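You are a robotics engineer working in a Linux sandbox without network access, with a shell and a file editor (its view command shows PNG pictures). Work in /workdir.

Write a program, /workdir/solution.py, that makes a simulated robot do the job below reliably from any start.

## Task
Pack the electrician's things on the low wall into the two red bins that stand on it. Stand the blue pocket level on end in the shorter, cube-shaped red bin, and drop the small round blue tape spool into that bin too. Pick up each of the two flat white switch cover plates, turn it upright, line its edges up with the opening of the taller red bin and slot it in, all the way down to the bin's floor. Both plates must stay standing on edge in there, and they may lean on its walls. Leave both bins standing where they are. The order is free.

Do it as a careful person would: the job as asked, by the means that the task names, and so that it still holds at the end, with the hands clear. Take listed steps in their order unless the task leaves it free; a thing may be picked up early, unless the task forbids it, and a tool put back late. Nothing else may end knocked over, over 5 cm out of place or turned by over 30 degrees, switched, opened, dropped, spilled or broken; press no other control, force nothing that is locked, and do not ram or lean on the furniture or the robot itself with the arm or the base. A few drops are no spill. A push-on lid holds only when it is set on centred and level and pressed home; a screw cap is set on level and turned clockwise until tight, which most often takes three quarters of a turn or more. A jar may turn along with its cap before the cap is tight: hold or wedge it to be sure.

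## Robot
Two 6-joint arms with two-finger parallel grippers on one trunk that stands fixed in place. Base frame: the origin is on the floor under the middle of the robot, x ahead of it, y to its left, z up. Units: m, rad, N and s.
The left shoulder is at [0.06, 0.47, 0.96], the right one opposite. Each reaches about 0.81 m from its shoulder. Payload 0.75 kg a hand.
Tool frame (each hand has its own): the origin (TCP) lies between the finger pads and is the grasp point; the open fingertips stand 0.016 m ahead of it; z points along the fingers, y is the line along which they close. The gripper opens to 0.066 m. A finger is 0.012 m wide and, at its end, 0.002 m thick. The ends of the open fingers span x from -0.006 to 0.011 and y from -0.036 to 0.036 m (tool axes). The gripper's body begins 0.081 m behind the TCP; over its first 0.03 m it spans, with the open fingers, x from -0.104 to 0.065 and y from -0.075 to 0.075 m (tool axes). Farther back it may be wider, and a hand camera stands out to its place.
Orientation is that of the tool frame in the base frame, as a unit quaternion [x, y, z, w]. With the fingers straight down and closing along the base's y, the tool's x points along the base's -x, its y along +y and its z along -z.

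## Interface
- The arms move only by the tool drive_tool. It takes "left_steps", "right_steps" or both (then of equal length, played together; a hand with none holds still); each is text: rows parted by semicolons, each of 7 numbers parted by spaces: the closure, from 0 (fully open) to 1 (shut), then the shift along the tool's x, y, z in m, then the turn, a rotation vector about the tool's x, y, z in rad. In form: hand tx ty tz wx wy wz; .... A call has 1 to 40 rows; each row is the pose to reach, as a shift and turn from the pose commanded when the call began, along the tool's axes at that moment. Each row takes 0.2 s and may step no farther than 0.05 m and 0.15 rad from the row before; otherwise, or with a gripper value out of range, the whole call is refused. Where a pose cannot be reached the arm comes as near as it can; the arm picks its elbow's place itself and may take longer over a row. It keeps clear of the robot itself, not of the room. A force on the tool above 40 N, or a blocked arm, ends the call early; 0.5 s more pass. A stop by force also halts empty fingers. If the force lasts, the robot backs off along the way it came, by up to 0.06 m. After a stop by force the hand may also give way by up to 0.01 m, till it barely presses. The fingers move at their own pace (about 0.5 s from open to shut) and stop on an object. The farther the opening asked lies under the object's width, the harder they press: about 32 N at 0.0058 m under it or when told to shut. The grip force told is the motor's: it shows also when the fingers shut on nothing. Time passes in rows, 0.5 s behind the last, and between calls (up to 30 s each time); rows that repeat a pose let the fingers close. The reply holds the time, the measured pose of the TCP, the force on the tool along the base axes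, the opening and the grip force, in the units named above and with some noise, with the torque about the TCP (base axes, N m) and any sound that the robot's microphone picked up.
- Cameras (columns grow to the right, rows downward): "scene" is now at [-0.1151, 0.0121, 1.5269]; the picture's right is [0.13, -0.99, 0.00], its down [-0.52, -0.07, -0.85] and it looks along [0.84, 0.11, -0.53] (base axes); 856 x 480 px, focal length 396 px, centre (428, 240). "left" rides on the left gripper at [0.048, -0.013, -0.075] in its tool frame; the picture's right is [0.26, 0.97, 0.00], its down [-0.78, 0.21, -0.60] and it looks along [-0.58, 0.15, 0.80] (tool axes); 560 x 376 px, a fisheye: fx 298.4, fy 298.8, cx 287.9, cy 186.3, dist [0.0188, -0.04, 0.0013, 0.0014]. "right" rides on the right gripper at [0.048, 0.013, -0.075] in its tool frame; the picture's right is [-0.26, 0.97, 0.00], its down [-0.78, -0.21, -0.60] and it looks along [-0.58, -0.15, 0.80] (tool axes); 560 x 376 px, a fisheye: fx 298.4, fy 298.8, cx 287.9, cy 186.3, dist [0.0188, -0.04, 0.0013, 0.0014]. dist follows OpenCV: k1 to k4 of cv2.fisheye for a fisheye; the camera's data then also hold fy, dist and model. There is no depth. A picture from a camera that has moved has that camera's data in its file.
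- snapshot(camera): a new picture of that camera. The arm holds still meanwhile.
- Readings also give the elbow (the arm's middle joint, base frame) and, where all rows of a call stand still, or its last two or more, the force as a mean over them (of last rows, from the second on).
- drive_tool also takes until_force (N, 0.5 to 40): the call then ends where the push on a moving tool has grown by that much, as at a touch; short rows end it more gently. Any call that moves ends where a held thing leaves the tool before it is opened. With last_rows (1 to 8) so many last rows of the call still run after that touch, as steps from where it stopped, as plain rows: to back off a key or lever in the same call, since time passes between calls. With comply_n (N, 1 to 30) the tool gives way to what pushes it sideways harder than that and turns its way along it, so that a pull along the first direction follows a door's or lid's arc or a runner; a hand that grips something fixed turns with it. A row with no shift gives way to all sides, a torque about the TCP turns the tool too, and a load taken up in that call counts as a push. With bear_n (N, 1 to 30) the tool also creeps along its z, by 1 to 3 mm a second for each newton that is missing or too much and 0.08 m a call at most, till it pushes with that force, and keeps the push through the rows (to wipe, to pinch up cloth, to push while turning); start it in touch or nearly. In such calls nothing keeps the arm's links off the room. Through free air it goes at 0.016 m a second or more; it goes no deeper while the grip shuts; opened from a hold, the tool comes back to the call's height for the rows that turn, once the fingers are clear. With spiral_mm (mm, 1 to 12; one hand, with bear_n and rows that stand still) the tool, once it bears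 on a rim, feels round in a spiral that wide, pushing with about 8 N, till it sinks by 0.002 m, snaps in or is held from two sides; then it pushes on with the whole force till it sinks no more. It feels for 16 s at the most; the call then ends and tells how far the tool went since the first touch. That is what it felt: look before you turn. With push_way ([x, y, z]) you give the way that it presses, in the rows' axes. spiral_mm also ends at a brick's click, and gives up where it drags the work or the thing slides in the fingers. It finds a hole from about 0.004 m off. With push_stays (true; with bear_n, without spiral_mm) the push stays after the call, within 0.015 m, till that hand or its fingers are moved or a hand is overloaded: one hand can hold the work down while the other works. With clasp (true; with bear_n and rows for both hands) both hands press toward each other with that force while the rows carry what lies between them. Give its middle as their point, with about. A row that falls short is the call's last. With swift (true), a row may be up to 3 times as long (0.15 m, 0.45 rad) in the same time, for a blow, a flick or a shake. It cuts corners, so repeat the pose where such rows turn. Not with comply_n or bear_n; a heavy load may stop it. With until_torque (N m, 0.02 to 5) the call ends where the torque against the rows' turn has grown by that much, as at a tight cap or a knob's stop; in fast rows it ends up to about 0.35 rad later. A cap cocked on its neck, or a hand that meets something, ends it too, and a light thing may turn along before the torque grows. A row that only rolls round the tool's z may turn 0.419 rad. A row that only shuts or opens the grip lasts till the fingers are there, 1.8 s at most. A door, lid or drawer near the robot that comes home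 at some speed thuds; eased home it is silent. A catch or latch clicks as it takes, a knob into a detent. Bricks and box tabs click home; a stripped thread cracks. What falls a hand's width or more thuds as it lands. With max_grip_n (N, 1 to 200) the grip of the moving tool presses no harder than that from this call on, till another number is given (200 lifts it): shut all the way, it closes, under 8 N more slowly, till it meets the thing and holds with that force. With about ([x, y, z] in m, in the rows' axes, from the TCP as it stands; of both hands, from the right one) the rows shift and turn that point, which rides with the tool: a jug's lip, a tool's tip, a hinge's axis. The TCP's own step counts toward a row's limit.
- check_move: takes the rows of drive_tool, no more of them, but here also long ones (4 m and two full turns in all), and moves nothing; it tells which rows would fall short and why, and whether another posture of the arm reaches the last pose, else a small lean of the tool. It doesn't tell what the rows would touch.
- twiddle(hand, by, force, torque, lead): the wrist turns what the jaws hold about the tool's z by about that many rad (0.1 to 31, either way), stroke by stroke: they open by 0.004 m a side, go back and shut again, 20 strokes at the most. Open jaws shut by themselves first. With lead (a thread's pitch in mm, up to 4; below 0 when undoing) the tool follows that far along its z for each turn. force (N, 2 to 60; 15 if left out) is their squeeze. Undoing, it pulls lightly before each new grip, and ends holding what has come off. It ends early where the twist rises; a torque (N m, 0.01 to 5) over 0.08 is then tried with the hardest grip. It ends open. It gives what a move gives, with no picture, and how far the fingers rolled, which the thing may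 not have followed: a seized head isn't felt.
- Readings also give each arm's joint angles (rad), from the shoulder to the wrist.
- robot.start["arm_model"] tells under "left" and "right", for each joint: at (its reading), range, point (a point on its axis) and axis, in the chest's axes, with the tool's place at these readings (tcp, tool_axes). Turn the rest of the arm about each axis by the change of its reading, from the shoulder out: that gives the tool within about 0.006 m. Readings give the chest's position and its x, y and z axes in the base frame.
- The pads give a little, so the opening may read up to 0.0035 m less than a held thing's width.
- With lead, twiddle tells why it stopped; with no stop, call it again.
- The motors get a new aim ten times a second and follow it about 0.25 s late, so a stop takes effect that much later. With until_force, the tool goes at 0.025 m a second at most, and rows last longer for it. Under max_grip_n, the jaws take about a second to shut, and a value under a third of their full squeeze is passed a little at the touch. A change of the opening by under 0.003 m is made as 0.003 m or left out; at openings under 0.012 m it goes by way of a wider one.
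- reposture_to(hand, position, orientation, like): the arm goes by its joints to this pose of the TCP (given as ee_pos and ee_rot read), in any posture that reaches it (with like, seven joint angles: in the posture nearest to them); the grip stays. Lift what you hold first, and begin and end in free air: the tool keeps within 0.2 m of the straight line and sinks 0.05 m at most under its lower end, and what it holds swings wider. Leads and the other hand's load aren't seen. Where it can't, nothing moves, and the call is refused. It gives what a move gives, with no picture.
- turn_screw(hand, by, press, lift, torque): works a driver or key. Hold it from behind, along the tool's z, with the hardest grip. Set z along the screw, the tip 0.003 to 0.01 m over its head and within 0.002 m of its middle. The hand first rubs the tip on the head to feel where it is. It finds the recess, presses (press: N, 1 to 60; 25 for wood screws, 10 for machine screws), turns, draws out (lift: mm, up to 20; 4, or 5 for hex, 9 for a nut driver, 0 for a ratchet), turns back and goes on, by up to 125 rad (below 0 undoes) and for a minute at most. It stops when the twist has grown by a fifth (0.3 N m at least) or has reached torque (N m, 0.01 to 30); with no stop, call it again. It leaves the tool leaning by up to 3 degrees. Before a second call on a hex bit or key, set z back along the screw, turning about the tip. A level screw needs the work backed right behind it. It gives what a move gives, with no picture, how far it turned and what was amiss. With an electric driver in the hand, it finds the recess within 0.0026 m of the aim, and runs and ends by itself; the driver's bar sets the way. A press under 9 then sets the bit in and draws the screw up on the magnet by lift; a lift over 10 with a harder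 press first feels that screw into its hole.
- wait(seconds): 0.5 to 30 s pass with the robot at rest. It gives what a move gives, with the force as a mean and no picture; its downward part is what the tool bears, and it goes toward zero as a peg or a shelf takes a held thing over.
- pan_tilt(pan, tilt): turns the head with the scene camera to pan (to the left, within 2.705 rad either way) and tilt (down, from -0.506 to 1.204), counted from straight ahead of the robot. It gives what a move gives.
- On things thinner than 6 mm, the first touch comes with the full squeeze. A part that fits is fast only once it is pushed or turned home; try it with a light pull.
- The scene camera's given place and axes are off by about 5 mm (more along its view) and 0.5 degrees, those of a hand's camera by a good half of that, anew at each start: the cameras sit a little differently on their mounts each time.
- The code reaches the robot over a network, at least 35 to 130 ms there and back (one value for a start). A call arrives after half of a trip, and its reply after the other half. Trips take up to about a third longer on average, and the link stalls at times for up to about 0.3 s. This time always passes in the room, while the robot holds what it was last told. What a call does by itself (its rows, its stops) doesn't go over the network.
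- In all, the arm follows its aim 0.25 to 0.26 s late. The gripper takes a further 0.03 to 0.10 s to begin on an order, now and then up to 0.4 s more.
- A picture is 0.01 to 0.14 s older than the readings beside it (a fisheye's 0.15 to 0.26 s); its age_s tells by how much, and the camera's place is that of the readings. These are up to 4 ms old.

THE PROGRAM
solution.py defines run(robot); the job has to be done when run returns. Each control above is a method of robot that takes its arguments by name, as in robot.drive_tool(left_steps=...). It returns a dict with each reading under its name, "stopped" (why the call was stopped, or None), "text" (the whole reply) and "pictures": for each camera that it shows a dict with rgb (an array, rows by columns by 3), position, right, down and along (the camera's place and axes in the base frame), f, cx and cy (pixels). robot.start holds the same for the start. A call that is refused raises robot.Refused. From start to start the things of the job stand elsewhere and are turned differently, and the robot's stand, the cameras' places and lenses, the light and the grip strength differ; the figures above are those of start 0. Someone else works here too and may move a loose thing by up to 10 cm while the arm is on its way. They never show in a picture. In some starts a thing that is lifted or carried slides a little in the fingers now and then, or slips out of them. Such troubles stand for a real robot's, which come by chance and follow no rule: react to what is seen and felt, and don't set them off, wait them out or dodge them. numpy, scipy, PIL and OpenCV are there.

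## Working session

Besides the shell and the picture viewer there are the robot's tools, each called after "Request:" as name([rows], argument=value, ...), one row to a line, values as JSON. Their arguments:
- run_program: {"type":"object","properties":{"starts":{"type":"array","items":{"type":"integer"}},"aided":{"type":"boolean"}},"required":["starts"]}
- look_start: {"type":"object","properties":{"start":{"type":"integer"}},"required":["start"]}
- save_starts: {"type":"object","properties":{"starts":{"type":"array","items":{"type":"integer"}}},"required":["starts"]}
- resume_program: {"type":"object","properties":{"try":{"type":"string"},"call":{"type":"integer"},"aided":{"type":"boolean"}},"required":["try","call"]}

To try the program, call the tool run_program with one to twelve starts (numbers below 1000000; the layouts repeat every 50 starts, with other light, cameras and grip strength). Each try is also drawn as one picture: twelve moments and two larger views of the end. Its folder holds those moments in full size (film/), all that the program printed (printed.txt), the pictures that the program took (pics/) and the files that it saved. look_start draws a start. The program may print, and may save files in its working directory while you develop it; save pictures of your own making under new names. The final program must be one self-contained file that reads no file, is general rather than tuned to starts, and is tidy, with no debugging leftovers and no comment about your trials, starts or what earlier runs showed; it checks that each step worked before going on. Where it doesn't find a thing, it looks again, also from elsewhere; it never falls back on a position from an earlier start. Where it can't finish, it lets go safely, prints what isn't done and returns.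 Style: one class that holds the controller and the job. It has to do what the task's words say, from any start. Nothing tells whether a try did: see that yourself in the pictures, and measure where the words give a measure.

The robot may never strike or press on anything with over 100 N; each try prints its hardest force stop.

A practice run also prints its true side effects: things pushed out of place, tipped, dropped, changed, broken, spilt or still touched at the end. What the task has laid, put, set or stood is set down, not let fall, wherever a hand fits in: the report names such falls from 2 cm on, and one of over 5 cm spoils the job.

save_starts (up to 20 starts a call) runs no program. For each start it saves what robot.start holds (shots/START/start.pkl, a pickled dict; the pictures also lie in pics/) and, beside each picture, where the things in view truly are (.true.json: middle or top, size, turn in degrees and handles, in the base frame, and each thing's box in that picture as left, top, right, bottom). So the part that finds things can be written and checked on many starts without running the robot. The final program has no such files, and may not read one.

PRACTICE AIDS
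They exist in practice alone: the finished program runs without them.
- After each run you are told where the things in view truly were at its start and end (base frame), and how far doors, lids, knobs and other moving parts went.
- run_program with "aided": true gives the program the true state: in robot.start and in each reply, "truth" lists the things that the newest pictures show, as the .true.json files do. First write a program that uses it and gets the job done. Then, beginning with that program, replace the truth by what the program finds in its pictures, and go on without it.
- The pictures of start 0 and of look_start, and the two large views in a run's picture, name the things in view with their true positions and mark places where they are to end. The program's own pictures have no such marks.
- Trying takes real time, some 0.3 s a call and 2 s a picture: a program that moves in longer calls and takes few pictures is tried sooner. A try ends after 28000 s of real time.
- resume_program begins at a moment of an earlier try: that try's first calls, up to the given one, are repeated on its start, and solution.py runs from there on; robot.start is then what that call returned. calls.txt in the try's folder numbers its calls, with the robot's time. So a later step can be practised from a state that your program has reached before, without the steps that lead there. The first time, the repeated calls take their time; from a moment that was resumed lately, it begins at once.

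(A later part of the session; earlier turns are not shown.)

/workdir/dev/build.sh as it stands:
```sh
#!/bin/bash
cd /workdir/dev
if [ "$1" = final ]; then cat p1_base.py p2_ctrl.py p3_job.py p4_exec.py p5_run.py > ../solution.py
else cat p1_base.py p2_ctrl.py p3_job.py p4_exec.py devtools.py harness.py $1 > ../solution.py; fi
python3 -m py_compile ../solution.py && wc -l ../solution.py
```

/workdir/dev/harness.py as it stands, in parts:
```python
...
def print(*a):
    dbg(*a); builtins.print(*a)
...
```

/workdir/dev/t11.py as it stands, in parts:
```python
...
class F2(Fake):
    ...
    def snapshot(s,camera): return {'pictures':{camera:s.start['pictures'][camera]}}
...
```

View /tmp/a.png

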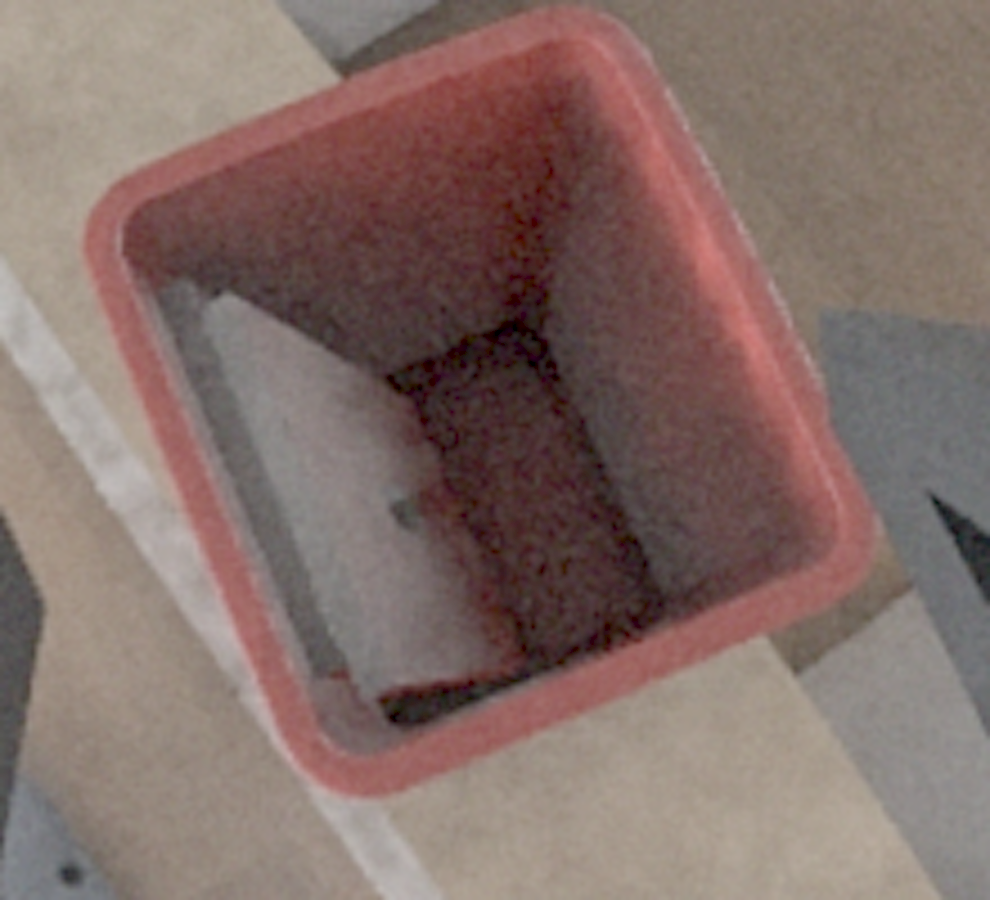

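View /tmp/b.png

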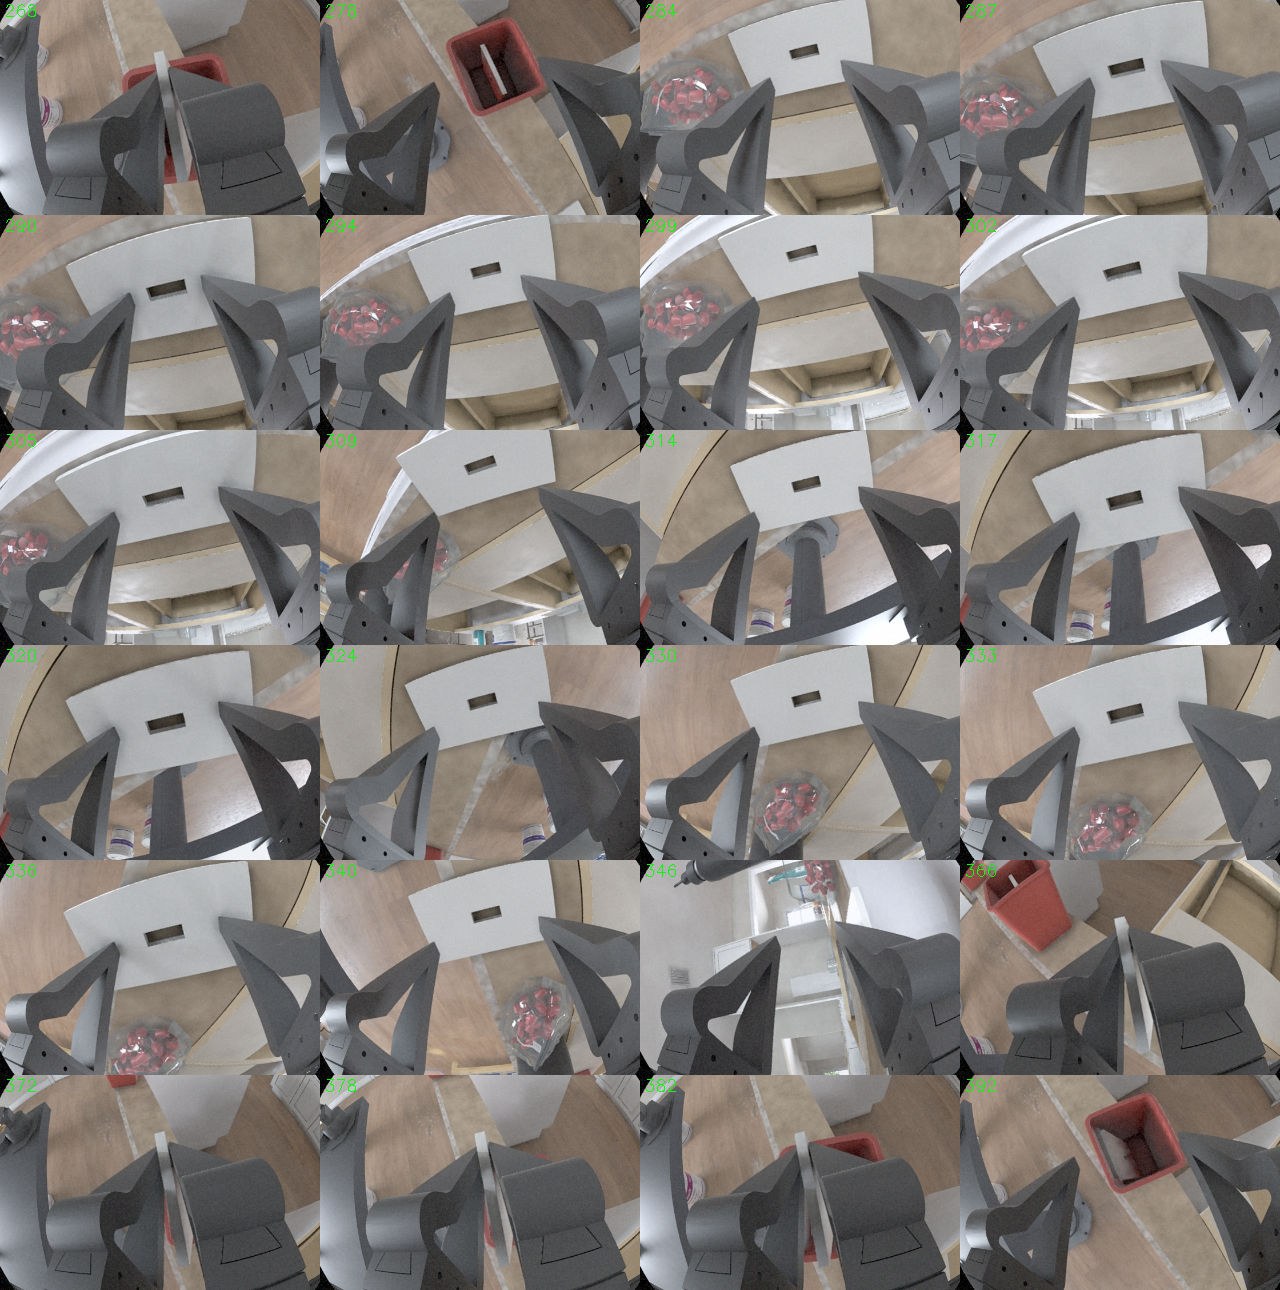

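```bash
cd /workdir; grep -n "snapshot" runs/048_start311/calls.txt | tail -3 | cut -c1-160; grep -n "snapshot" runs/048_start349/calls.txt | tail -3 | cut -c1-160; cat > solution.py <<'E'
def run(robot):
    reply = robot.snapshot(camera="right")
    for thing in reply["truth"]:
        print(thing)
E
```

```text
340:340 392.6 s snapshot
344:344 397.1 s snapshot
353:353 409.2 s snapshot
290:290 354.6 s snapshot
294:294 359.3 s snapshot
306:306 377.5 s snapshot
```

Request:
resume_program(try="048_start311", call=353, aided=true)

```text
start 311: the program ran to its end; ended at 409 s after 1 calls; force stops 0; side effects: none; picture: runs/049_start311/film.png
truly, at the start (base frame, m): pocket level middle [0.575, 0.204, 0.883], turned 60.0 degrees; thread tape spool middle [0.577, 0.033, 0.878], turned 3.0 degrees; switch cover plate middle [0.55, -0.33, 0.875], turned -90.0 degrees; switch cover plate middle [0.56, -0.447, 0.875], turned -90.0 degrees; tall parts bin middle [0.58, -0.07, 0.939], turned -102.0 degrees; shed door key middle [0.531, 0.619, 0.873], turned to -0.0 degrees (shut -22.0, open 22.0); side door key middle [0.57, 0.639, 0.873], turned to 0.0 degrees (shut -22.0, open 22.0); key bunch middle [0.57, 0.557, 0.879], turned -90.0 degrees
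truly, at the end (base frame, m): pocket level middle [0.586, 0.453, 0.961], turned -130.0 degrees; parts bin top [0.558, 0.434, 0.876], turned -17.0 degrees; switch cover plate middle [0.563, -0.068, 0.932], turned 168.0 degrees; tall parts bin top [0.58, -0.07, 0.876], turned -102.0 degrees; switch cover plate middle [0.557, -0.061, 0.932], turned 168.0 degrees; tall parts bin middle [0.58, -0.07, 0.939], turned -102.0 degrees; shed door key middle [0.531, 0.619, 0.873], turned to -0.0 degrees (shut -22.0, open 22.0); parts bin middle [0.558, 0.434, 0.919], turned -17.0 degrees; key bunch middle [0.57, 0.557, 0.879], turned -90.0 degrees; side door key middle [0.57, 0.639, 0.873], turned to 0.0 degrees (shut -22.0, open 22.0)
truly, parts that move: shed door key turns from -22 (shut) to 22 (open) degrees: -0 at the start, -0 to -0 on the way, -0 at the end; side door key turns from -22 (shut) to 22 (open) degrees: 0 at the start, 0 to 0 on the way, 0 at the end; front door key turns from -22 (shut) to 22 (open) degrees: 0 at the start, 0 to 0 on the way, 0 at the end
{'name': 'pocket level', 'centre': [0.586, 0.453, 0.961], 'size': [0.17, 0.032, 0.022], 'yaw': -130.0, 'tilt': 90, 'foot_top_z': [0.876, 1.046]}
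{'name': 'parts bin', 'top': [0.558, 0.434, 0.876], 'size': [0.08, 0.08], 'yaw': -17.0}
{'name': 'thread tape spool', 'centre': [0.538, 0.423, 0.882], 'size': [0.052, 0.052, 0.013], 'yaw': 76.0, 'tilt': 0, 'foot_top_z': [0.876, 0.889]}
{'name': 'switch cover plate', 'centre': [0.563, -0.068, 0.932], 'size': [0.114, 0.07, 0.006], 'yaw': 168.0, 'tilt': 75, 'foot_top_z': [0.876, 0.988]}
{'name': 'tall parts bin', 'top': [0.58, -0.07, 0.876], 'size': [0.078, 0.068], 'yaw': -102.0}
{'name': 'switch cover plate', 'centre': [0.557, -0.061, 0.932], 'size': [0.114, 0.07, 0.006], 'yaw': 168.0, 'tilt': 103, 'foot_top_z': [0.876, 0.988]}
{'name': 'tall parts bin', 'centre': [0.58, -0.07, 0.939], 'size': [0.098, 0.088, 0.135], 'yaw': -102.0, 'tilt': 0, 'foot_top_z': [0.872, 1.007]}
{'name': 'shed door key', 'centre': [0.531, 0.619, 0.873], 'moves': 'turns', 'axis': [0.0, 0.0, 1.0], 'pivot': [0.558, 0.6, 0.873], 'now': -0.0, 'shut_open': [-22.0, 22.0]}
{'name': 'parts bin', 'centre': [0.558, 0.434, 0.919], 'size': [0.1, 0.1, 0.095], 'yaw': -17.0, 'tilt': 0, 'foot_top_z': [0.872, 0.967]}
{'name': 'key bunch', 'centre': [0.57, 0.557, 0.879], 'size': [0.085, 0.032, 0.014], 'yaw': -90.0, 'tilt': 0, 'foot_top_z': [0.872, 0.886]}
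{'name': 'side door key', 'centre': [0.57, 0.639, 0.873], 'moves': 'turns', 'axis': [0.0, 0.0, 1.0], 'pivot': [0.57, 0.607, 0.873], 'now': 0.0, 'shut_open': [-22.0, 22.0]}
```

Request:
resume_program(try="048_start349", call=306, aided=true)

```text
start 349: the program ran to its end; ended at 378 s after 1 calls; force stops 0; side effects: none; picture: runs/050_start349/film.png
truly, at the start (base frame, m): pocket level middle [0.583, 0.272, 0.883], turned 89.0 degrees; thread tape spool middle [0.566, -0.068, 0.878], turned 136.0 degrees; switch cover plate middle [0.55, -0.33, 0.875], turned -90.0 degrees; switch cover plate middle [0.56, -0.447, 0.875], turned -90.0 degrees; tall parts bin middle [0.582, -0.185, 0.939], turned 79.0 degrees; shed door key middle [0.531, 0.619, 0.873], turned to -0.0 degrees (shut -22.0, open 22.0); side door key middle [0.57, 0.639, 0.873], turned to 0.0 degrees (shut -22.0, open 22.0); key bunch middle [0.57, 0.557, 0.879], turned -90.0 degrees; parts bin middle [0.562, 0.433, 0.919], turned -92.0 degrees
truly, at the end (base frame, m): pocket level middle [0.587, 0.408, 0.961], turned 131.0 degrees; parts bin top [0.562, 0.433, 0.876], turned -92.0 degrees; thread tape spool middle [0.548, 0.447, 0.882], turned 149.0 degrees; switch cover plate middle [0.58, -0.189, 0.933], turned 170.0 degrees; switch cover plate middle [0.558, -0.184, 0.932], turned 172.0 degrees; tall parts bin middle [0.581, -0.187, 0.939], turned 79.0 degrees; shed door key middle [0.531, 0.619, 0.873], turned to -0.0 degrees (shut -22.0, open 22.0); parts bin middle [0.562, 0.433, 0.919], turned -92.0 degrees; key bunch middle [0.57, 0.557, 0.879], turned -90.0 degrees; side door key middle [0.57, 0.639, 0.873], turned to 0.0 degrees (shut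 -22.0, open 22.0); sealed wire nut pack middle [0.564, -0.576, 0.906], turned -100.0 degrees
truly, parts that move: shed door key turns from -22 (shut) to 22 (open) degrees: -0 at the start, -0 to -0 on the way, -0 at the end; side door key turns from -22 (shut) to 22 (open) degrees: 0 at the start, 0 to 0 on the way, 0 at the end; front door key turns from -22 (shut) to 22 (open) degrees: 0 at the start, 0 to 0 on the way, 0 at the end
{'name': 'pocket level', 'centre': [0.587, 0.408, 0.961], 'size': [0.17, 0.032, 0.022], 'yaw': 131.0, 'tilt': 90, 'foot_top_z': [0.876, 1.046]}
{'name': 'parts bin', 'top': [0.562, 0.433, 0.876], 'size': [0.08, 0.08], 'yaw': -92.0}
{'name': 'thread tape spool', 'centre': [0.548, 0.447, 0.882], 'size': [0.052, 0.052, 0.013], 'yaw': 149.0, 'tilt': 0, 'foot_top_z': [0.876, 0.889]}
{'name': 'switch cover plate', 'centre': [0.58, -0.189, 0.933], 'size': [0.114, 0.07, 0.006], 'yaw': 170.0, 'tilt': 90, 'foot_top_z': [0.876, 0.99]}
{'name': 'switch cover plate', 'centre': [0.558, -0.184, 0.932], 'size': [0.114, 0.07, 0.006], 'yaw': 172.0, 'tilt': 77, 'foot_top_z': [0.876, 0.988]}
{'name': 'tall parts bin', 'centre': [0.581, -0.187, 0.939], 'size': [0.098, 0.088, 0.135], 'yaw': 79.0, 'tilt': 0, 'foot_top_z': [0.872, 1.007]}
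{'name': 'shed door key', 'centre': [0.531, 0.619, 0.873], 'moves': 'turns', 'axis': [0.0, 0.0, 1.0], 'pivot': [0.558, 0.6, 0.873], 'now': -0.0, 'shut_open': [-22.0, 22.0]}
{'name': 'parts bin', 'centre': [0.562, 0.433, 0.919], 'size': [0.1, 0.1, 0.095], 'yaw': -92.0, 'tilt': 0, 'foot_top_z': [0.872, 0.967]}
{'name': 'key bunch', 'centre': [0.57, 0.557, 0.879], 'size': [0.085, 0.032, 0.014], 'yaw': -90.0, 'tilt': 0, 'foot_top_z': [0.872, 0.886]}
{'name': 'side door key', 'centre': [0.57, 0.639, 0.873], 'moves': 'turns', 'axis': [0.0, 0.0, 1.0], 'pivot': [0.57, 0.607, 0.873], 'now': 0.0, 'shut_open': [-22.0, 22.0]}
{'name': 'sealed wire nut pack', 'centre': [0.564, -0.576, 0.906], 'size': [0.135, 0.09, 0.069], 'yaw': -100.0, 'tilt': 0, 'foot_top_z': [0.872, 0.941]}
```

```bash
cd /workdir/dev; ./build.sh final; cmp ../solution.py bak/final_v3.py && echo same
```

```text
2051 ../solution.py
same
```

Request:
run_program(starts=[401,404,408,413,416,421,428,429,432,446])

```text
start 401: the program ran to its end; ended at 429 s after 354 calls; force stops 0; side effects: none; picture: runs/051_start401/film.png
truly, at the start (base frame, m): pocket level middle [0.556, 0.208, 0.883], turned -121.0 degrees; thread tape spool middle [0.59, -0.067, 0.878], turned 108.0 degrees; switch cover plate middle [0.557, -0.317, 0.875], turned -178.0 degrees; switch cover plate middle [0.56, -0.447, 0.875], turned -90.0 degrees; tall parts bin middle [0.573, -0.187, 0.939], turned 114.0 degrees
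truly, at the end (base frame, m): pocket level middle [0.587, 0.389, 0.961], turned -36.0 degrees; parts bin top [0.555, 0.406, 0.876], turned 11.0 degrees; thread tape spool middle [0.54, 0.417, 0.882], turned 142.0 degrees; switch cover plate middle [0.582, -0.208, 0.93], turned -67.0 degrees; tall parts bin top [0.574, -0.187, 0.876], turned 113.0 degrees; switch cover plate middle [0.577, -0.196, 0.928], turned -67.0 degrees; bottle cap middle [0.575, -0.691, 1.162], turned -90.0 degrees; steel water bottle middle [0.575, -0.691, 0.997], turned -90.0 degrees; shed door key middle [0.531, 0.619, 0.873], turned to -0.0 degrees (shut -22.0, open 22.0); sealed wire nut pack middle [0.564, -0.576, 0.906], turned -100.0 degrees; parts bin middle [0.555, 0.406, 0.919], turned 11.0 degrees; key bunch middle [0.57, 0.557, 0.879], turned -90.0 degrees; side door key middle [0.57, 0.639, 0.873], turned to 0.0 degrees (shut -22.0, open 22.0)
truly, parts that move: shed door key turns from -22 (shut) to 22 (open) degrees: -0 at the start, -0 to -0 on the way, -0 at the end; side door key turns from -22 (shut) to 22 (open) degrees: 0 at the start, 0 to 0 on the way, 0 at the end; front door key turns from -22 (shut) to 22 (open) degrees: 0 at the start, 0 to 0 on the way, 0 at the end
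Setback: the spool isn't where it was
The first plate is in its bin, but seems to lean by over 30 degrees.

start 404: the program ran to its end; ended at 408 s after 332 calls; force stops 0; side effects: none; picture: runs/051_start404/film.png
truly, at the start (base frame, m): pocket level middle [0.59, 0.138, 0.883], turned 106.0 degrees; thread tape spool middle [0.598, -0.091, 0.878], turned -3.0 degrees; switch cover plate middle [0.55, -0.38, 0.875], turned -90.0 degrees; tall parts bin top [0.57, -0.25, 0.876], turned -90.0 degrees; switch cover plate middle [0.56, -0.497, 0.875], turned -90.0 degrees; tall parts bin middle [0.57, -0.25, 0.939], turned -90.0 degrees; parts bin middle [0.561, 0.372, 0.919], turned 15.0 degrees; shed door key middle [0.531, 0.569, 0.873], turned to -0.0 degrees (shut -22.0, open 22.0); key bunch middle [0.57, 0.507, 0.879], turned -90.0 degrees; side door key middle [0.57, 0.589, 0.873], turned to 0.0 degrees (shut -22.0, open 22.0); front door key middle [0.609, 0.569, 0.873], turned to 0.0 degrees (shut -22.0, open 22.0)
truly, at the end (base frame, m): pocket level middle [0.594, 0.359, 0.961], turned 18.0 degrees; parts bin top [0.562, 0.373, 0.876], turned 15.0 degrees; thread tape spool middle [0.543, 0.38, 0.882], turned 45.0 degrees; switch cover plate middle [0.568, -0.253, 0.933], turned 9.0 degrees; tall parts bin top [0.57, -0.252, 0.876], turned -91.0 degrees; switch cover plate middle [0.581, -0.248, 0.933], turned 175.0 degrees; bottle cap middle [0.575, -0.74, 1.162], turned -90.0 degrees; shed door key middle [0.531, 0.569, 0.873], turned to -0.0 degrees (shut -22.0, open 22.0); steel water bottle middle [0.575, -0.74, 0.997], turned -90.0 degrees; sealed wire nut pack middle [0.566, -0.626, 0.906], turned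 -103.0 degrees; key bunch middle [0.57, 0.507, 0.879], turned -90.0 degrees; side door key middle [0.57, 0.589, 0.873], turned to 0.0 degrees (shut -22.0, open 22.0); parts bin middle [0.562, 0.373, 0.919], turned 15.0 degrees; front door key middle [0.609, 0.569, 0.873], turned to 0.0 degrees (shut -22.0, open 22.0)
truly, parts that move: shed door key turns from -22 (shut) to 22 (open) degrees: -0 at the start, -0 to -0 on the way, -0 at the end; side door key turns from -22 (shut) to 22 (open) degrees: 0 at the start, 0 to 0 on the way, 0 at the end; front door key turns from -22 (shut) to 22 (open) degrees: 0 at the start, 0 to 0 on the way, 0 at the end

start 408: the program ran to its end; ended at 379 s after 313 calls; force stops 0; side effects: none; picture: runs/051_start408/film.png
truly, at the start (base frame, m): pocket level middle [0.575, 0.28, 0.883], turned 72.0 degrees; thread tape spool middle [0.599, 0.097, 0.878], turned -99.0 degrees; switch cover plate middle [0.568, -0.215, 0.875], turned 48.0 degrees; switch cover plate middle [0.56, -0.397, 0.875], turned -90.0 degrees; tall parts bin middle [0.561, -0.069, 0.939], turned -19.0 degrees; parts bin middle [0.558, 0.443, 0.919], turned -87.0 degrees
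truly, at the end (base frame, m): pocket level middle [0.585, 0.422, 0.961], turned 134.0 degrees; parts bin top [0.558, 0.443, 0.876], turned -87.0 degrees; thread tape spool middle [0.542, 0.456, 0.882], turned -89.0 degrees; switch cover plate middle [0.565, -0.074, 0.933], turned 108.0 degrees; tall parts bin top [0.57, -0.071, 0.876], turned -24.0 degrees; switch cover plate middle [0.578, -0.053, 0.933], turned 78.0 degrees; bottle cap middle [0.575, -0.641, 1.162], turned -90.0 degrees; steel water bottle middle [0.575, -0.641, 0.997], turned -90.0 degrees; parts bin middle [0.558, 0.443, 0.919], turned -87.0 degrees; sealed wire nut pack middle [0.564, -0.526, 0.906], turned -100.0 degrees; shed door key middle [0.531, 0.669, 0.873], turned to -0.0 degrees (shut -22.0, open 22.0); key bunch middle [0.57, 0.607, 0.879], turned -90.0 degrees; side door key middle [0.57, 0.689, 0.873], turned to 0.0 degrees (shut -22.0, open 22.0)
truly, parts that move: shed door key turns from -22 (shut) to 22 (open) degrees: -0 at the start, -0 to -0 on the way, -0 at the end; side door key turns from -22 (shut) to 22 (open) degrees: 0 at the start, 0 to 0 on the way, 0 at the end; front door key turns from -22 (shut) to 22 (open) degrees: 0 at the start, 0 to 0 on the way, 0 at the end

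start 413: the program ran to its end; ended at 443 s after 348 calls; force stops 0; side effects: none; picture: runs/051_start413/film.png
truly, at the start (base frame, m): pocket level middle [0.582, 0.254, 0.883], turned 78.0 degrees; thread tape spool middle [0.561, 0.002, 0.878], turned -40.0 degrees; switch cover plate middle [0.55, -0.33, 0.875], turned -90.0 degrees; switch cover plate middle [0.56, -0.447, 0.875], turned -90.0 degrees; tall parts bin middle [0.575, -0.171, 0.939], turned 158.0 degrees; shed door key middle [0.531, 0.619, 0.873], turned to -0.0 degrees (shut -22.0, open 22.0); side door key middle [0.57, 0.639, 0.873], turned to 0.0 degrees (shut -22.0, open 22.0); key bunch middle [0.57, 0.557, 0.879], turned -90.0 degrees
truly, at the end (base frame, m): pocket level middle [0.595, 0.397, 0.961], turned 139.0 degrees; parts bin top [0.57, 0.42, 0.876], turned -90.0 degrees; thread tape spool middle [0.564, 0.432, 0.882], turned 14.0 degrees; switch cover plate middle [0.574, -0.171, 0.933], turned -110.0 degrees; tall parts bin top [0.575, -0.171, 0.876], turned 158.0 degrees; switch cover plate middle [0.579, -0.158, 0.933], turned -111.0 degrees; bottle cap middle [0.575, -0.69, 1.162], turned -90.0 degrees; steel water bottle middle [0.575, -0.69, 0.997], turned -90.0 degrees; sealed wire nut pack middle [0.564, -0.576, 0.906], turned -100.0 degrees; shed door key middle [0.531, 0.619, 0.873], turned to -0.0 degrees (shut -22.0, open 22.0); parts bin middle [0.57, 0.42, 0.919], turned -90.0 degrees; key bunch middle [0.57, 0.557, 0.879], turned -90.0 degrees; side door key middle [0.57, 0.639, 0.873], turned to 0.0 degrees (shut -22.0, open 22.0)
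truly, parts that move: shed door key turns from -22 (shut) to 22 (open) degrees: -0 at the start, -0 to -0 on the way, -0 at the end; side door key turns from -22 (shut) to 22 (open) degrees: 0 at the start, 0 to 0 on the way, 0 at the end; front door key turns from -22 (shut) to 22 (open) degrees: 0 at the start, 0 to 0 on the way, 0 at the end

start 416: the program ran to its end; ended at 394 s after 314 calls; force stops 0; side effects: none; picture: runs/051_start416/film.png
truly, at the start (base frame, m): pocket level middle [0.562, 0.23, 0.883], turned -130.0 degrees; thread tape spool middle [0.594, -0.019, 0.878], turned -150.0 degrees; switch cover plate middle [0.557, -0.326, 0.875], turned -179.0 degrees; switch cover plate middle [0.56, -0.447, 0.875], turned -90.0 degrees; tall parts bin middle [0.569, -0.126, 0.939], turned 19.0 degrees; shed door key middle [0.531, 0.619, 0.873], turned to -0.0 degrees (shut -22.0, open 22.0); side door key middle [0.57, 0.639, 0.873], turned to 0.0 degrees (shut -22.0, open 22.0); key bunch middle [0.57, 0.557, 0.879], turned -90.0 degrees
truly, at the end (base frame, m): pocket level middle [0.593, 0.375, 0.961], turned -39.0 degrees; parts bin top [0.565, 0.396, 0.876], turned -177.0 degrees; thread tape spool middle [0.552, 0.408, 0.882], turned -141.0 degrees; switch cover plate middle [0.569, -0.12, 0.933], turned -61.0 degrees; tall parts bin top [0.571, -0.126, 0.876], turned 20.0 degrees; switch cover plate middle [0.576, -0.132, 0.933], turned -73.0 degrees; bottle cap middle [0.575, -0.69, 1.162], turned -90.0 degrees; steel water bottle middle [0.575, -0.69, 0.997], turned -90.0 degrees; sealed wire nut pack middle [0.564, -0.576, 0.906], turned -100.0 degrees; shed door key middle [0.531, 0.619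, 0.873], turned to -0.0 degrees (shut -22.0, open 22.0); key bunch middle [0.57, 0.557, 0.879], turned -90.0 degrees; parts bin middle [0.565, 0.396, 0.919], turned -177.0 degrees; side door key middle [0.57, 0.639, 0.873], turned to 0.0 degrees (shut -22.0, open 22.0)
truly, parts that move: shed door key turns from -22 (shut) to 22 (open) degrees: -0 at the start, -0 to -0 on the way, -0 at the end; side door key turns from -22 (shut) to 22 (open) degrees: 0 at the start, 0 to 0 on the way, 0 at the end; front door key turns from -22 (shut) to 22 (open) degrees: 0 at the start, 0 to 0 on the way, 0 at the end

start 421: the program ran to its end; ended at 423 s after 355 calls; force stops 0; side effects: none; picture: runs/051_start421/film.png
truly, at the start (base frame, m): pocket level middle [0.566, 0.233, 0.883], turned 93.0 degrees; thread tape spool middle [0.539, 0.053, 0.878], turned -75.0 degrees; switch cover plate middle [0.55, -0.33, 0.875], turned -90.0 degrees; switch cover plate middle [0.56, -0.447, 0.875], turned -90.0 degrees; tall parts bin middle [0.563, -0.175, 0.939], turned -137.0 degrees
truly, at the end (base frame, m): pocket level middle [0.597, 0.396, 0.961], turned -42.0 degrees; parts bin top [0.57, 0.42, 0.876], turned -90.0 degrees; thread tape spool middle [0.556, 0.434, 0.882], turned -69.0 degrees; switch cover plate middle [0.568, -0.173, 0.933], turned 14.0 degrees; tall parts bin top [0.564, -0.174, 0.876], turned -138.0 degrees; switch cover plate middle [0.555, -0.166, 0.933], turned 139.0 degrees; bottle cap middle [0.575, -0.691, 1.162], turned -90.0 degrees; steel water bottle middle [0.575, -0.691, 0.997], turned -90.0 degrees; sealed wire nut pack middle [0.564, -0.576, 0.906], turned -100.0 degrees; shed door key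 middle [0.531, 0.619, 0.873], turned to -0.0 degrees (shut -22.0, open 22.0); parts bin middle [0.57, 0.42, 0.919], turned -90.0 degrees; key bunch middle [0.57, 0.557, 0.879], turned -90.0 degrees; side door key middle [0.57, 0.639, 0.873], turned to 0.0 degrees (shut -22.0, open 22.0)
truly, parts that move: shed door key turns from -22 (shut) to 22 (open) degrees: -0 at the start, -0 to -0 on the way, -0 at the end; side door key turns from -22 (shut) to 22 (open) degrees: 0 at the start, 0 to 0 on the way, 0 at the end; front door key turns from -22 (shut) to 22 (open) degrees: 0 at the start, 0 to 0 on the way, 0 at the end

start 428: the program ran to its end; ended at 306 s after 248 calls; force stops 0; side effects: none; picture: runs/051_start428/film.png
truly, at the start (base frame, m): pocket level middle [0.568, 0.386, 0.883], turned -141.0 degrees; thread tape spool middle [0.583, 0.144, 0.878], turned 174.0 degrees; switch cover plate middle [0.578, -0.133, 0.875], turned -156.0 degrees; switch cover plate middle [0.571, -0.344, 0.875], turned 172.0 degrees; bottle cap middle [0.575, -0.59, 1.162], turned -90.0 degrees; steel water bottle middle [0.575, -0.59, 0.997], turned -90.0 degrees; sealed wire nut pack middle [0.564, -0.476, 0.906], turned -100.0 degrees; tall parts bin middle [0.586, 0.027, 0.939], turned -80.0 degrees
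truly, at the end (base frame, m): pocket level middle [0.614, 0.549, 0.961], turned 27.0 degrees; parts bin top [0.585, 0.53, 0.876], turned 177.0 degrees; thread tape spool middle [0.57, 0.518, 0.882], turned -119.0 degrees; switch cover plate middle [0.589, 0.03, 0.933], turned 82.0 degrees; switch cover plate middle [0.592, 0.017, 0.933], turned -77.0 degrees; bottle cap middle [0.575, -0.59, 1.162], turned -90.0 degrees; steel water bottle middle [0.575, -0.59, 0.997], turned -90.0 degrees; sealed wire nut pack middle [0.564, -0.476, 0.906], turned -100.0 degrees; parts bin middle [0.585, 0.53, 0.919], turned 177.0 degrees; shed door key middle [0.531, 0.719, 0.873], turned to -0.0 degrees (shut -22.0, open 22.0); key bunch middle [0.57, 0.657, 0.879], turned -90.0 degrees; brad box middle [0.575, -0.782, 0.939], turned -62.0 degrees; pin nail box middle [0.585, -0.7, 0.881], turned 10.0 degrees
truly, parts that move: shed door key turns from -22 (shut) to 22 (open) degrees: -0 at the start, -0 to -0 on the way, -0 at the end; front door key turns from -22 (shut) to 22 (open) degrees: 0 at the start, 0 to 0 on the way, 0 at the end; side door key turns from -22 (shut) to 22 (open) degrees: 0 at the start, 0 to 0 on the way, 0 at the end

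start 429: the program ran to its end; ended at 421 s after 348 calls; force stops 0; side effects: none; picture: runs/051_start429/film.png
truly, at the start (base frame, m): pocket level middle [0.568, 0.273, 0.883], turned -133.0 degrees; thread tape spool middle [0.581, 0.12, 0.878], turned -47.0 degrees; switch cover plate middle [0.55, -0.28, 0.875], turned -90.0 degrees; switch cover plate middle [0.56, -0.397, 0.875], turned -90.0 degrees; tall parts bin middle [0.564, -0.014, 0.939], turned 134.0 degrees
truly, at the end (base frame, m): pocket level middle [0.59, 0.511, 0.961], turned 46.0 degrees; parts bin top [0.566, 0.487, 0.876], turned 84.0 degrees; thread tape spool middle [0.559, 0.476, 0.882], turned 32.0 degrees; switch cover plate middle [0.562, -0.016, 0.933], turned 140.0 degrees; switch cover plate middle [0.552, -0.008, 0.933], turned -46.0 degrees; bottle cap middle [0.575, -0.64, 1.162], turned -90.0 degrees; steel water bottle middle [0.575, -0.64, 0.997], turned -90.0 degrees; parts bin middle [0.566, 0.487, 0.919], turned 84.0 degrees; sealed wire nut pack middle [0.568, -0.526, 0.906], turned -105.0 degrees; shed door key middle [0.531, 0.669, 0.873], turned to -0.0 degrees (shut -22.0, open 22.0); key bunch middle [0.57, 0.607, 0.879], turned -90.0 degrees; side door key middle [0.57, 0.689, 0.873], turned to 0.0 degrees (shut -22.0, open 22.0)
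truly, parts that move: shed door key turns from -22 (shut) to 22 (open) degrees: -0 at the start, -0 to -0 on the way, -0 at the end; side door key turns from -22 (shut) to 22 (open) degrees: 0 at the start, 0 to 0 on the way, 0 at the end; front door key turns from -22 (shut) to 22 (open) degrees: 0 at the start, 0 to 0 on the way, 0 at the end

start 432: the program ran to its end; ended at 355 s after 278 calls; force stops 0; side effects: none; picture: runs/051_start432/film.png
truly, at the start (base frame, m): pocket level middle [0.569, 0.194, 0.883], turned -72.0 degrees; thread tape spool middle [0.554, 0.005, 0.878], turned -1.0 degrees; switch cover plate middle [0.564, -0.319, 0.875], turned 24.0 degrees; switch cover plate middle [0.56, -0.447, 0.875], turned -90.0 degrees; tall parts bin middle [0.569, -0.151, 0.939], turned -171.0 degrees; shed door key middle [0.531, 0.619, 0.873], turned to -0.0 degrees (shut -22.0, open 22.0); side door key middle [0.57, 0.639, 0.873], turned to 0.0 degrees (shut -22.0, open 22.0); key bunch middle [0.57, 0.557, 0.879], turned -90.0 degrees
truly, at the end (base frame, m): pocket level middle [0.599, 0.362, 0.961], turned 136.0 degrees; parts bin top [0.577, 0.385, 0.876], turned 85.0 degrees; thread tape spool middle [0.563, 0.402, 0.882], turned -11.0 degrees; switch cover plate middle [0.572, -0.151, 0.933], turned -64.0 degrees; tall parts bin top [0.569, -0.151, 0.876], turned -171.0 degrees; switch cover plate middle [0.565, -0.134, 0.933], turned 98.0 degrees; bottle cap middle [0.575, -0.69, 1.162], turned -90.0 degrees; steel water bottle middle [0.575, -0.69, 0.997], turned -90.0 degrees; sealed wire nut pack middle [0.564, -0.576, 0.906], turned -100.0 degrees; shed door key middle [0.531, 0.619, 0.873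], turned to -0.0 degrees (shut -22.0, open 22.0); key bunch middle [0.57, 0.557, 0.879], turned -90.0 degrees; side door key middle [0.57, 0.639, 0.873], turned to 0.0 degrees (shut -22.0, open 22.0); parts bin middle [0.577, 0.385, 0.919], turned 85.0 degrees
truly, parts that move: shed door key turns from -22 (shut) to 22 (open) degrees: -0 at the start, -0 to -0 on the way, -0 at the end; side door key turns from -22 (shut) to 22 (open) degrees: 0 at the start, 0 to 0 on the way, 0 at the end; front door key turns from -22 (shut) to 22 (open) degrees: 0 at the start, 0 to 0 on the way, 0 at the end

start 446: the program ran to its end; ended at 461 s after 368 calls; force stops 0; side effects: none; picture: runs/051_start446/film.png
truly, at the start (base frame, m): pocket level middle [0.571, 0.221, 0.883], turned -125.0 degrees; thread tape spool middle [0.572, 0.023, 0.878], turned 22.0 degrees; switch cover plate middle [0.59, -0.269, 0.875], turned 96.0 degrees; switch cover plate middle [0.56, -0.447, 0.875], turned -90.0 degrees; tall parts bin middle [0.585, -0.144, 0.939], turned 10.0 degrees
truly, at the end (base frame, m): pocket level middle [0.599, 0.395, 0.961], turned -41.0 degrees; parts bin top [0.57, 0.42, 0.876], turned -90.0 degrees; thread tape spool middle [0.559, 0.43, 0.882], turned 81.0 degrees; tall parts bin top [0.585, -0.143, 0.876], turned 10.0 degrees; bottle cap middle [0.575, -0.691, 1.162], turned -90.0 degrees; steel water bottle middle [0.575, -0.691, 0.997], turned -90.0 degrees; sealed wire nut pack middle [0.564, -0.576, 0.906], turned -100.0 degrees; shed door key middle [0.531, 0.619, 0.873], turned to -0.0 degrees (shut -22.0, open 22.0); parts bin middle [0.57, 0.42, 0.919], turned -90.0 degrees; key bunch middle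 [0.57, 0.557, 0.879], turned -90.0 degrees; side door key middle [0.57, 0.639, 0.873], turned to 0.0 degrees (shut -22.0, open 22.0)
truly, parts that move: shed door key turns from -22 (shut) to 22 (open) degrees: -0 at the start, -0 to -0 on the way, -0 at the end; side door key turns from -22 (shut) to 22 (open) degrees: 0 at the start, 0 to 0 on the way, 0 at the end; front door key turns from -22 (shut) to 22 (open) degrees: 0 at the start, 0 to 0 on the way, 0 at the end
Setback: the second plate isn't where it was
```

```bash
cd /workdir/dev; python3 - <<'E'
import cv2,glob,numpy as np,os
tiles=[]
for r in ('051_start401','051_start446'):
    fs=sorted(glob.glob(f'/workdir/runs/{r}/pics/*_right.png'))
    im=cv2.imread(fs[-1]); c=im[20:250,170:430]; c=cv2.resize(c,None,fx=2.4,fy=2.4,interpolation=cv2.INTER_CUBIC); c=(255*(c/255.)**0.5).astype(np.uint8); tiles.append(c)
cv2.imwrite('/tmp/a.png',np.hstack(tiles))
E
for r in 401 446; do grep snapshot ../runs/051_start$r/calls.txt | tail -2; done
```

```text
342 411.2 s snapshot
351 424.2 s snapshot
356 443.1 s snapshot
365 456.2 s snapshot
```

View /tmp/a.png

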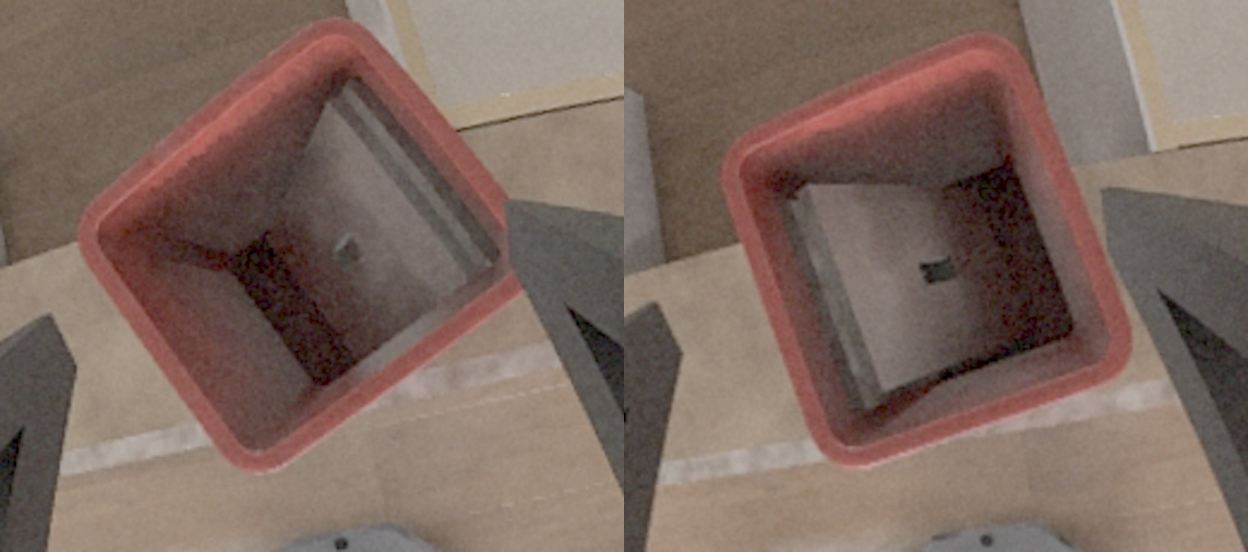

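```bash
cd /workdir; cat > solution.py <<'E'
def run(robot):
    reply = robot.snapshot(camera="right")
    for thing in reply["truth"]:
        if "plate" in thing["name"]:
            print(thing)
E
```

```text
(no output)
```

Request:
resume_program(try="051_start401", call=351, aided=true)

```text
start 401: the program ran to its end; ended at 424 s after 1 calls; force stops 0; side effects: none; picture: runs/052_start401/film.png
truly, at the start (base frame, m): pocket level middle [0.556, 0.208, 0.883], turned -121.0 degrees; thread tape spool middle [0.59, -0.067, 0.878], turned 108.0 degrees; switch cover plate middle [0.557, -0.317, 0.875], turned -178.0 degrees; switch cover plate middle [0.56, -0.447, 0.875], turned -90.0 degrees; tall parts bin middle [0.573, -0.187, 0.939], turned 114.0 degrees
truly, at the end (base frame, m): pocket level middle [0.587, 0.389, 0.961], turned -36.0 degrees; parts bin top [0.555, 0.406, 0.876], turned 11.0 degrees; switch cover plate middle [0.582, -0.208, 0.93], turned -67.0 degrees; tall parts bin top [0.574, -0.187, 0.876], turned 113.0 degrees; switch cover plate middle [0.577, -0.196, 0.928], turned -67.0 degrees; tall parts bin middle [0.574, -0.187, 0.939], turned 113.0 degrees; shed door key middle [0.531, 0.619, 0.873], turned to -0.0 degrees (shut -22.0, open 22.0); parts bin middle [0.555, 0.406, 0.919], turned 11.0 degrees; key bunch middle [0.57, 0.557, 0.879], turned -90.0 degrees; side door key middle [0.57, 0.639, 0.873], turned to 0.0 degrees (shut -22.0, open 22.0); sealed wire nut pack middle [0.564, -0.576, 0.906], turned -100.0 degrees
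truly, parts that move: shed door key turns from -22 (shut) to 22 (open) degrees: -0 at the start, -0 to -0 on the way, -0 at the end; side door key turns from -22 (shut) to 22 (open) degrees: 0 at the start, 0 to 0 on the way, 0 at the end
{'name': 'switch cover plate', 'centre': [0.582, -0.208, 0.93], 'size': [0.114, 0.07, 0.006], 'yaw': -67.0, 'tilt': 111, 'foot_top_z': [0.876, 0.984]}
{'name': 'switch cover plate', 'centre': [0.577, -0.196, 0.928], 'size': [0.114, 0.07, 0.006], 'yaw': -67.0, 'tilt': 63, 'foot_top_z': [0.876, 0.98]}
```

Request:
resume_program(try="051_start446", call=365, aided=true)

```text
start 446: the program ran to its end; ended at 456 s after 1 calls; force stops 0; side effects: none; picture: runs/053_start446/film.png
truly, at the start (base frame, m): pocket level middle [0.571, 0.221, 0.883], turned -125.0 degrees; thread tape spool middle [0.572, 0.023, 0.878], turned 22.0 degrees; switch cover plate middle [0.59, -0.269, 0.875], turned 96.0 degrees; switch cover plate middle [0.56, -0.447, 0.875], turned -90.0 degrees; tall parts bin middle [0.585, -0.144, 0.939], turned 10.0 degrees
truly, at the end (base frame, m): pocket level middle [0.599, 0.395, 0.961], turned -41.0 degrees; parts bin top [0.57, 0.42, 0.876], turned -90.0 degrees; thread tape spool middle [0.559, 0.43, 0.882], turned 81.0 degrees; switch cover plate middle [0.58, -0.126, 0.931], turned 100.0 degrees; tall parts bin top [0.585, -0.143, 0.876], turned 10.0 degrees; switch cover plate middle [0.585, -0.135, 0.93], turned -80.0 degrees; tall parts bin middle [0.585, -0.143, 0.939], turned 10.0 degrees; shed door key middle [0.531, 0.619, 0.873], turned to -0.0 degrees (shut -22.0, open 22.0); parts bin middle [0.57, 0.42, 0.919], turned -90.0 degrees; key bunch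 middle [0.57, 0.557, 0.879], turned -90.0 degrees; side door key middle [0.57, 0.639, 0.873], turned to 0.0 degrees (shut -22.0, open 22.0)
truly, parts that move: shed door key turns from -22 (shut) to 22 (open) degrees: -0 at the start, -0 to -0 on the way, -0 at the end; side door key turns from -22 (shut) to 22 (open) degrees: 0 at the start, 0 to 0 on the way, 0 at the end; front door key turns from -22 (shut) to 22 (open) degrees: 0 at the start, 0 to 0 on the way, 0 at the end
{'name': 'switch cover plate', 'centre': [0.58, -0.126, 0.931], 'size': [0.114, 0.07, 0.006], 'yaw': 100.0, 'tilt': 70, 'foot_top_z': [0.876, 0.985]}
{'name': 'switch cover plate', 'centre': [0.585, -0.135, 0.93], 'size': [0.114, 0.07, 0.006], 'yaw': -80.0, 'tilt': 113, 'foot_top_z': [0.876, 0.983]}
```

```bash
cd /workdir/dev; ./build.sh final; cmp ../solution.py bak/final_v3.py && echo same
```

```text
2051 ../solution.py
same
```

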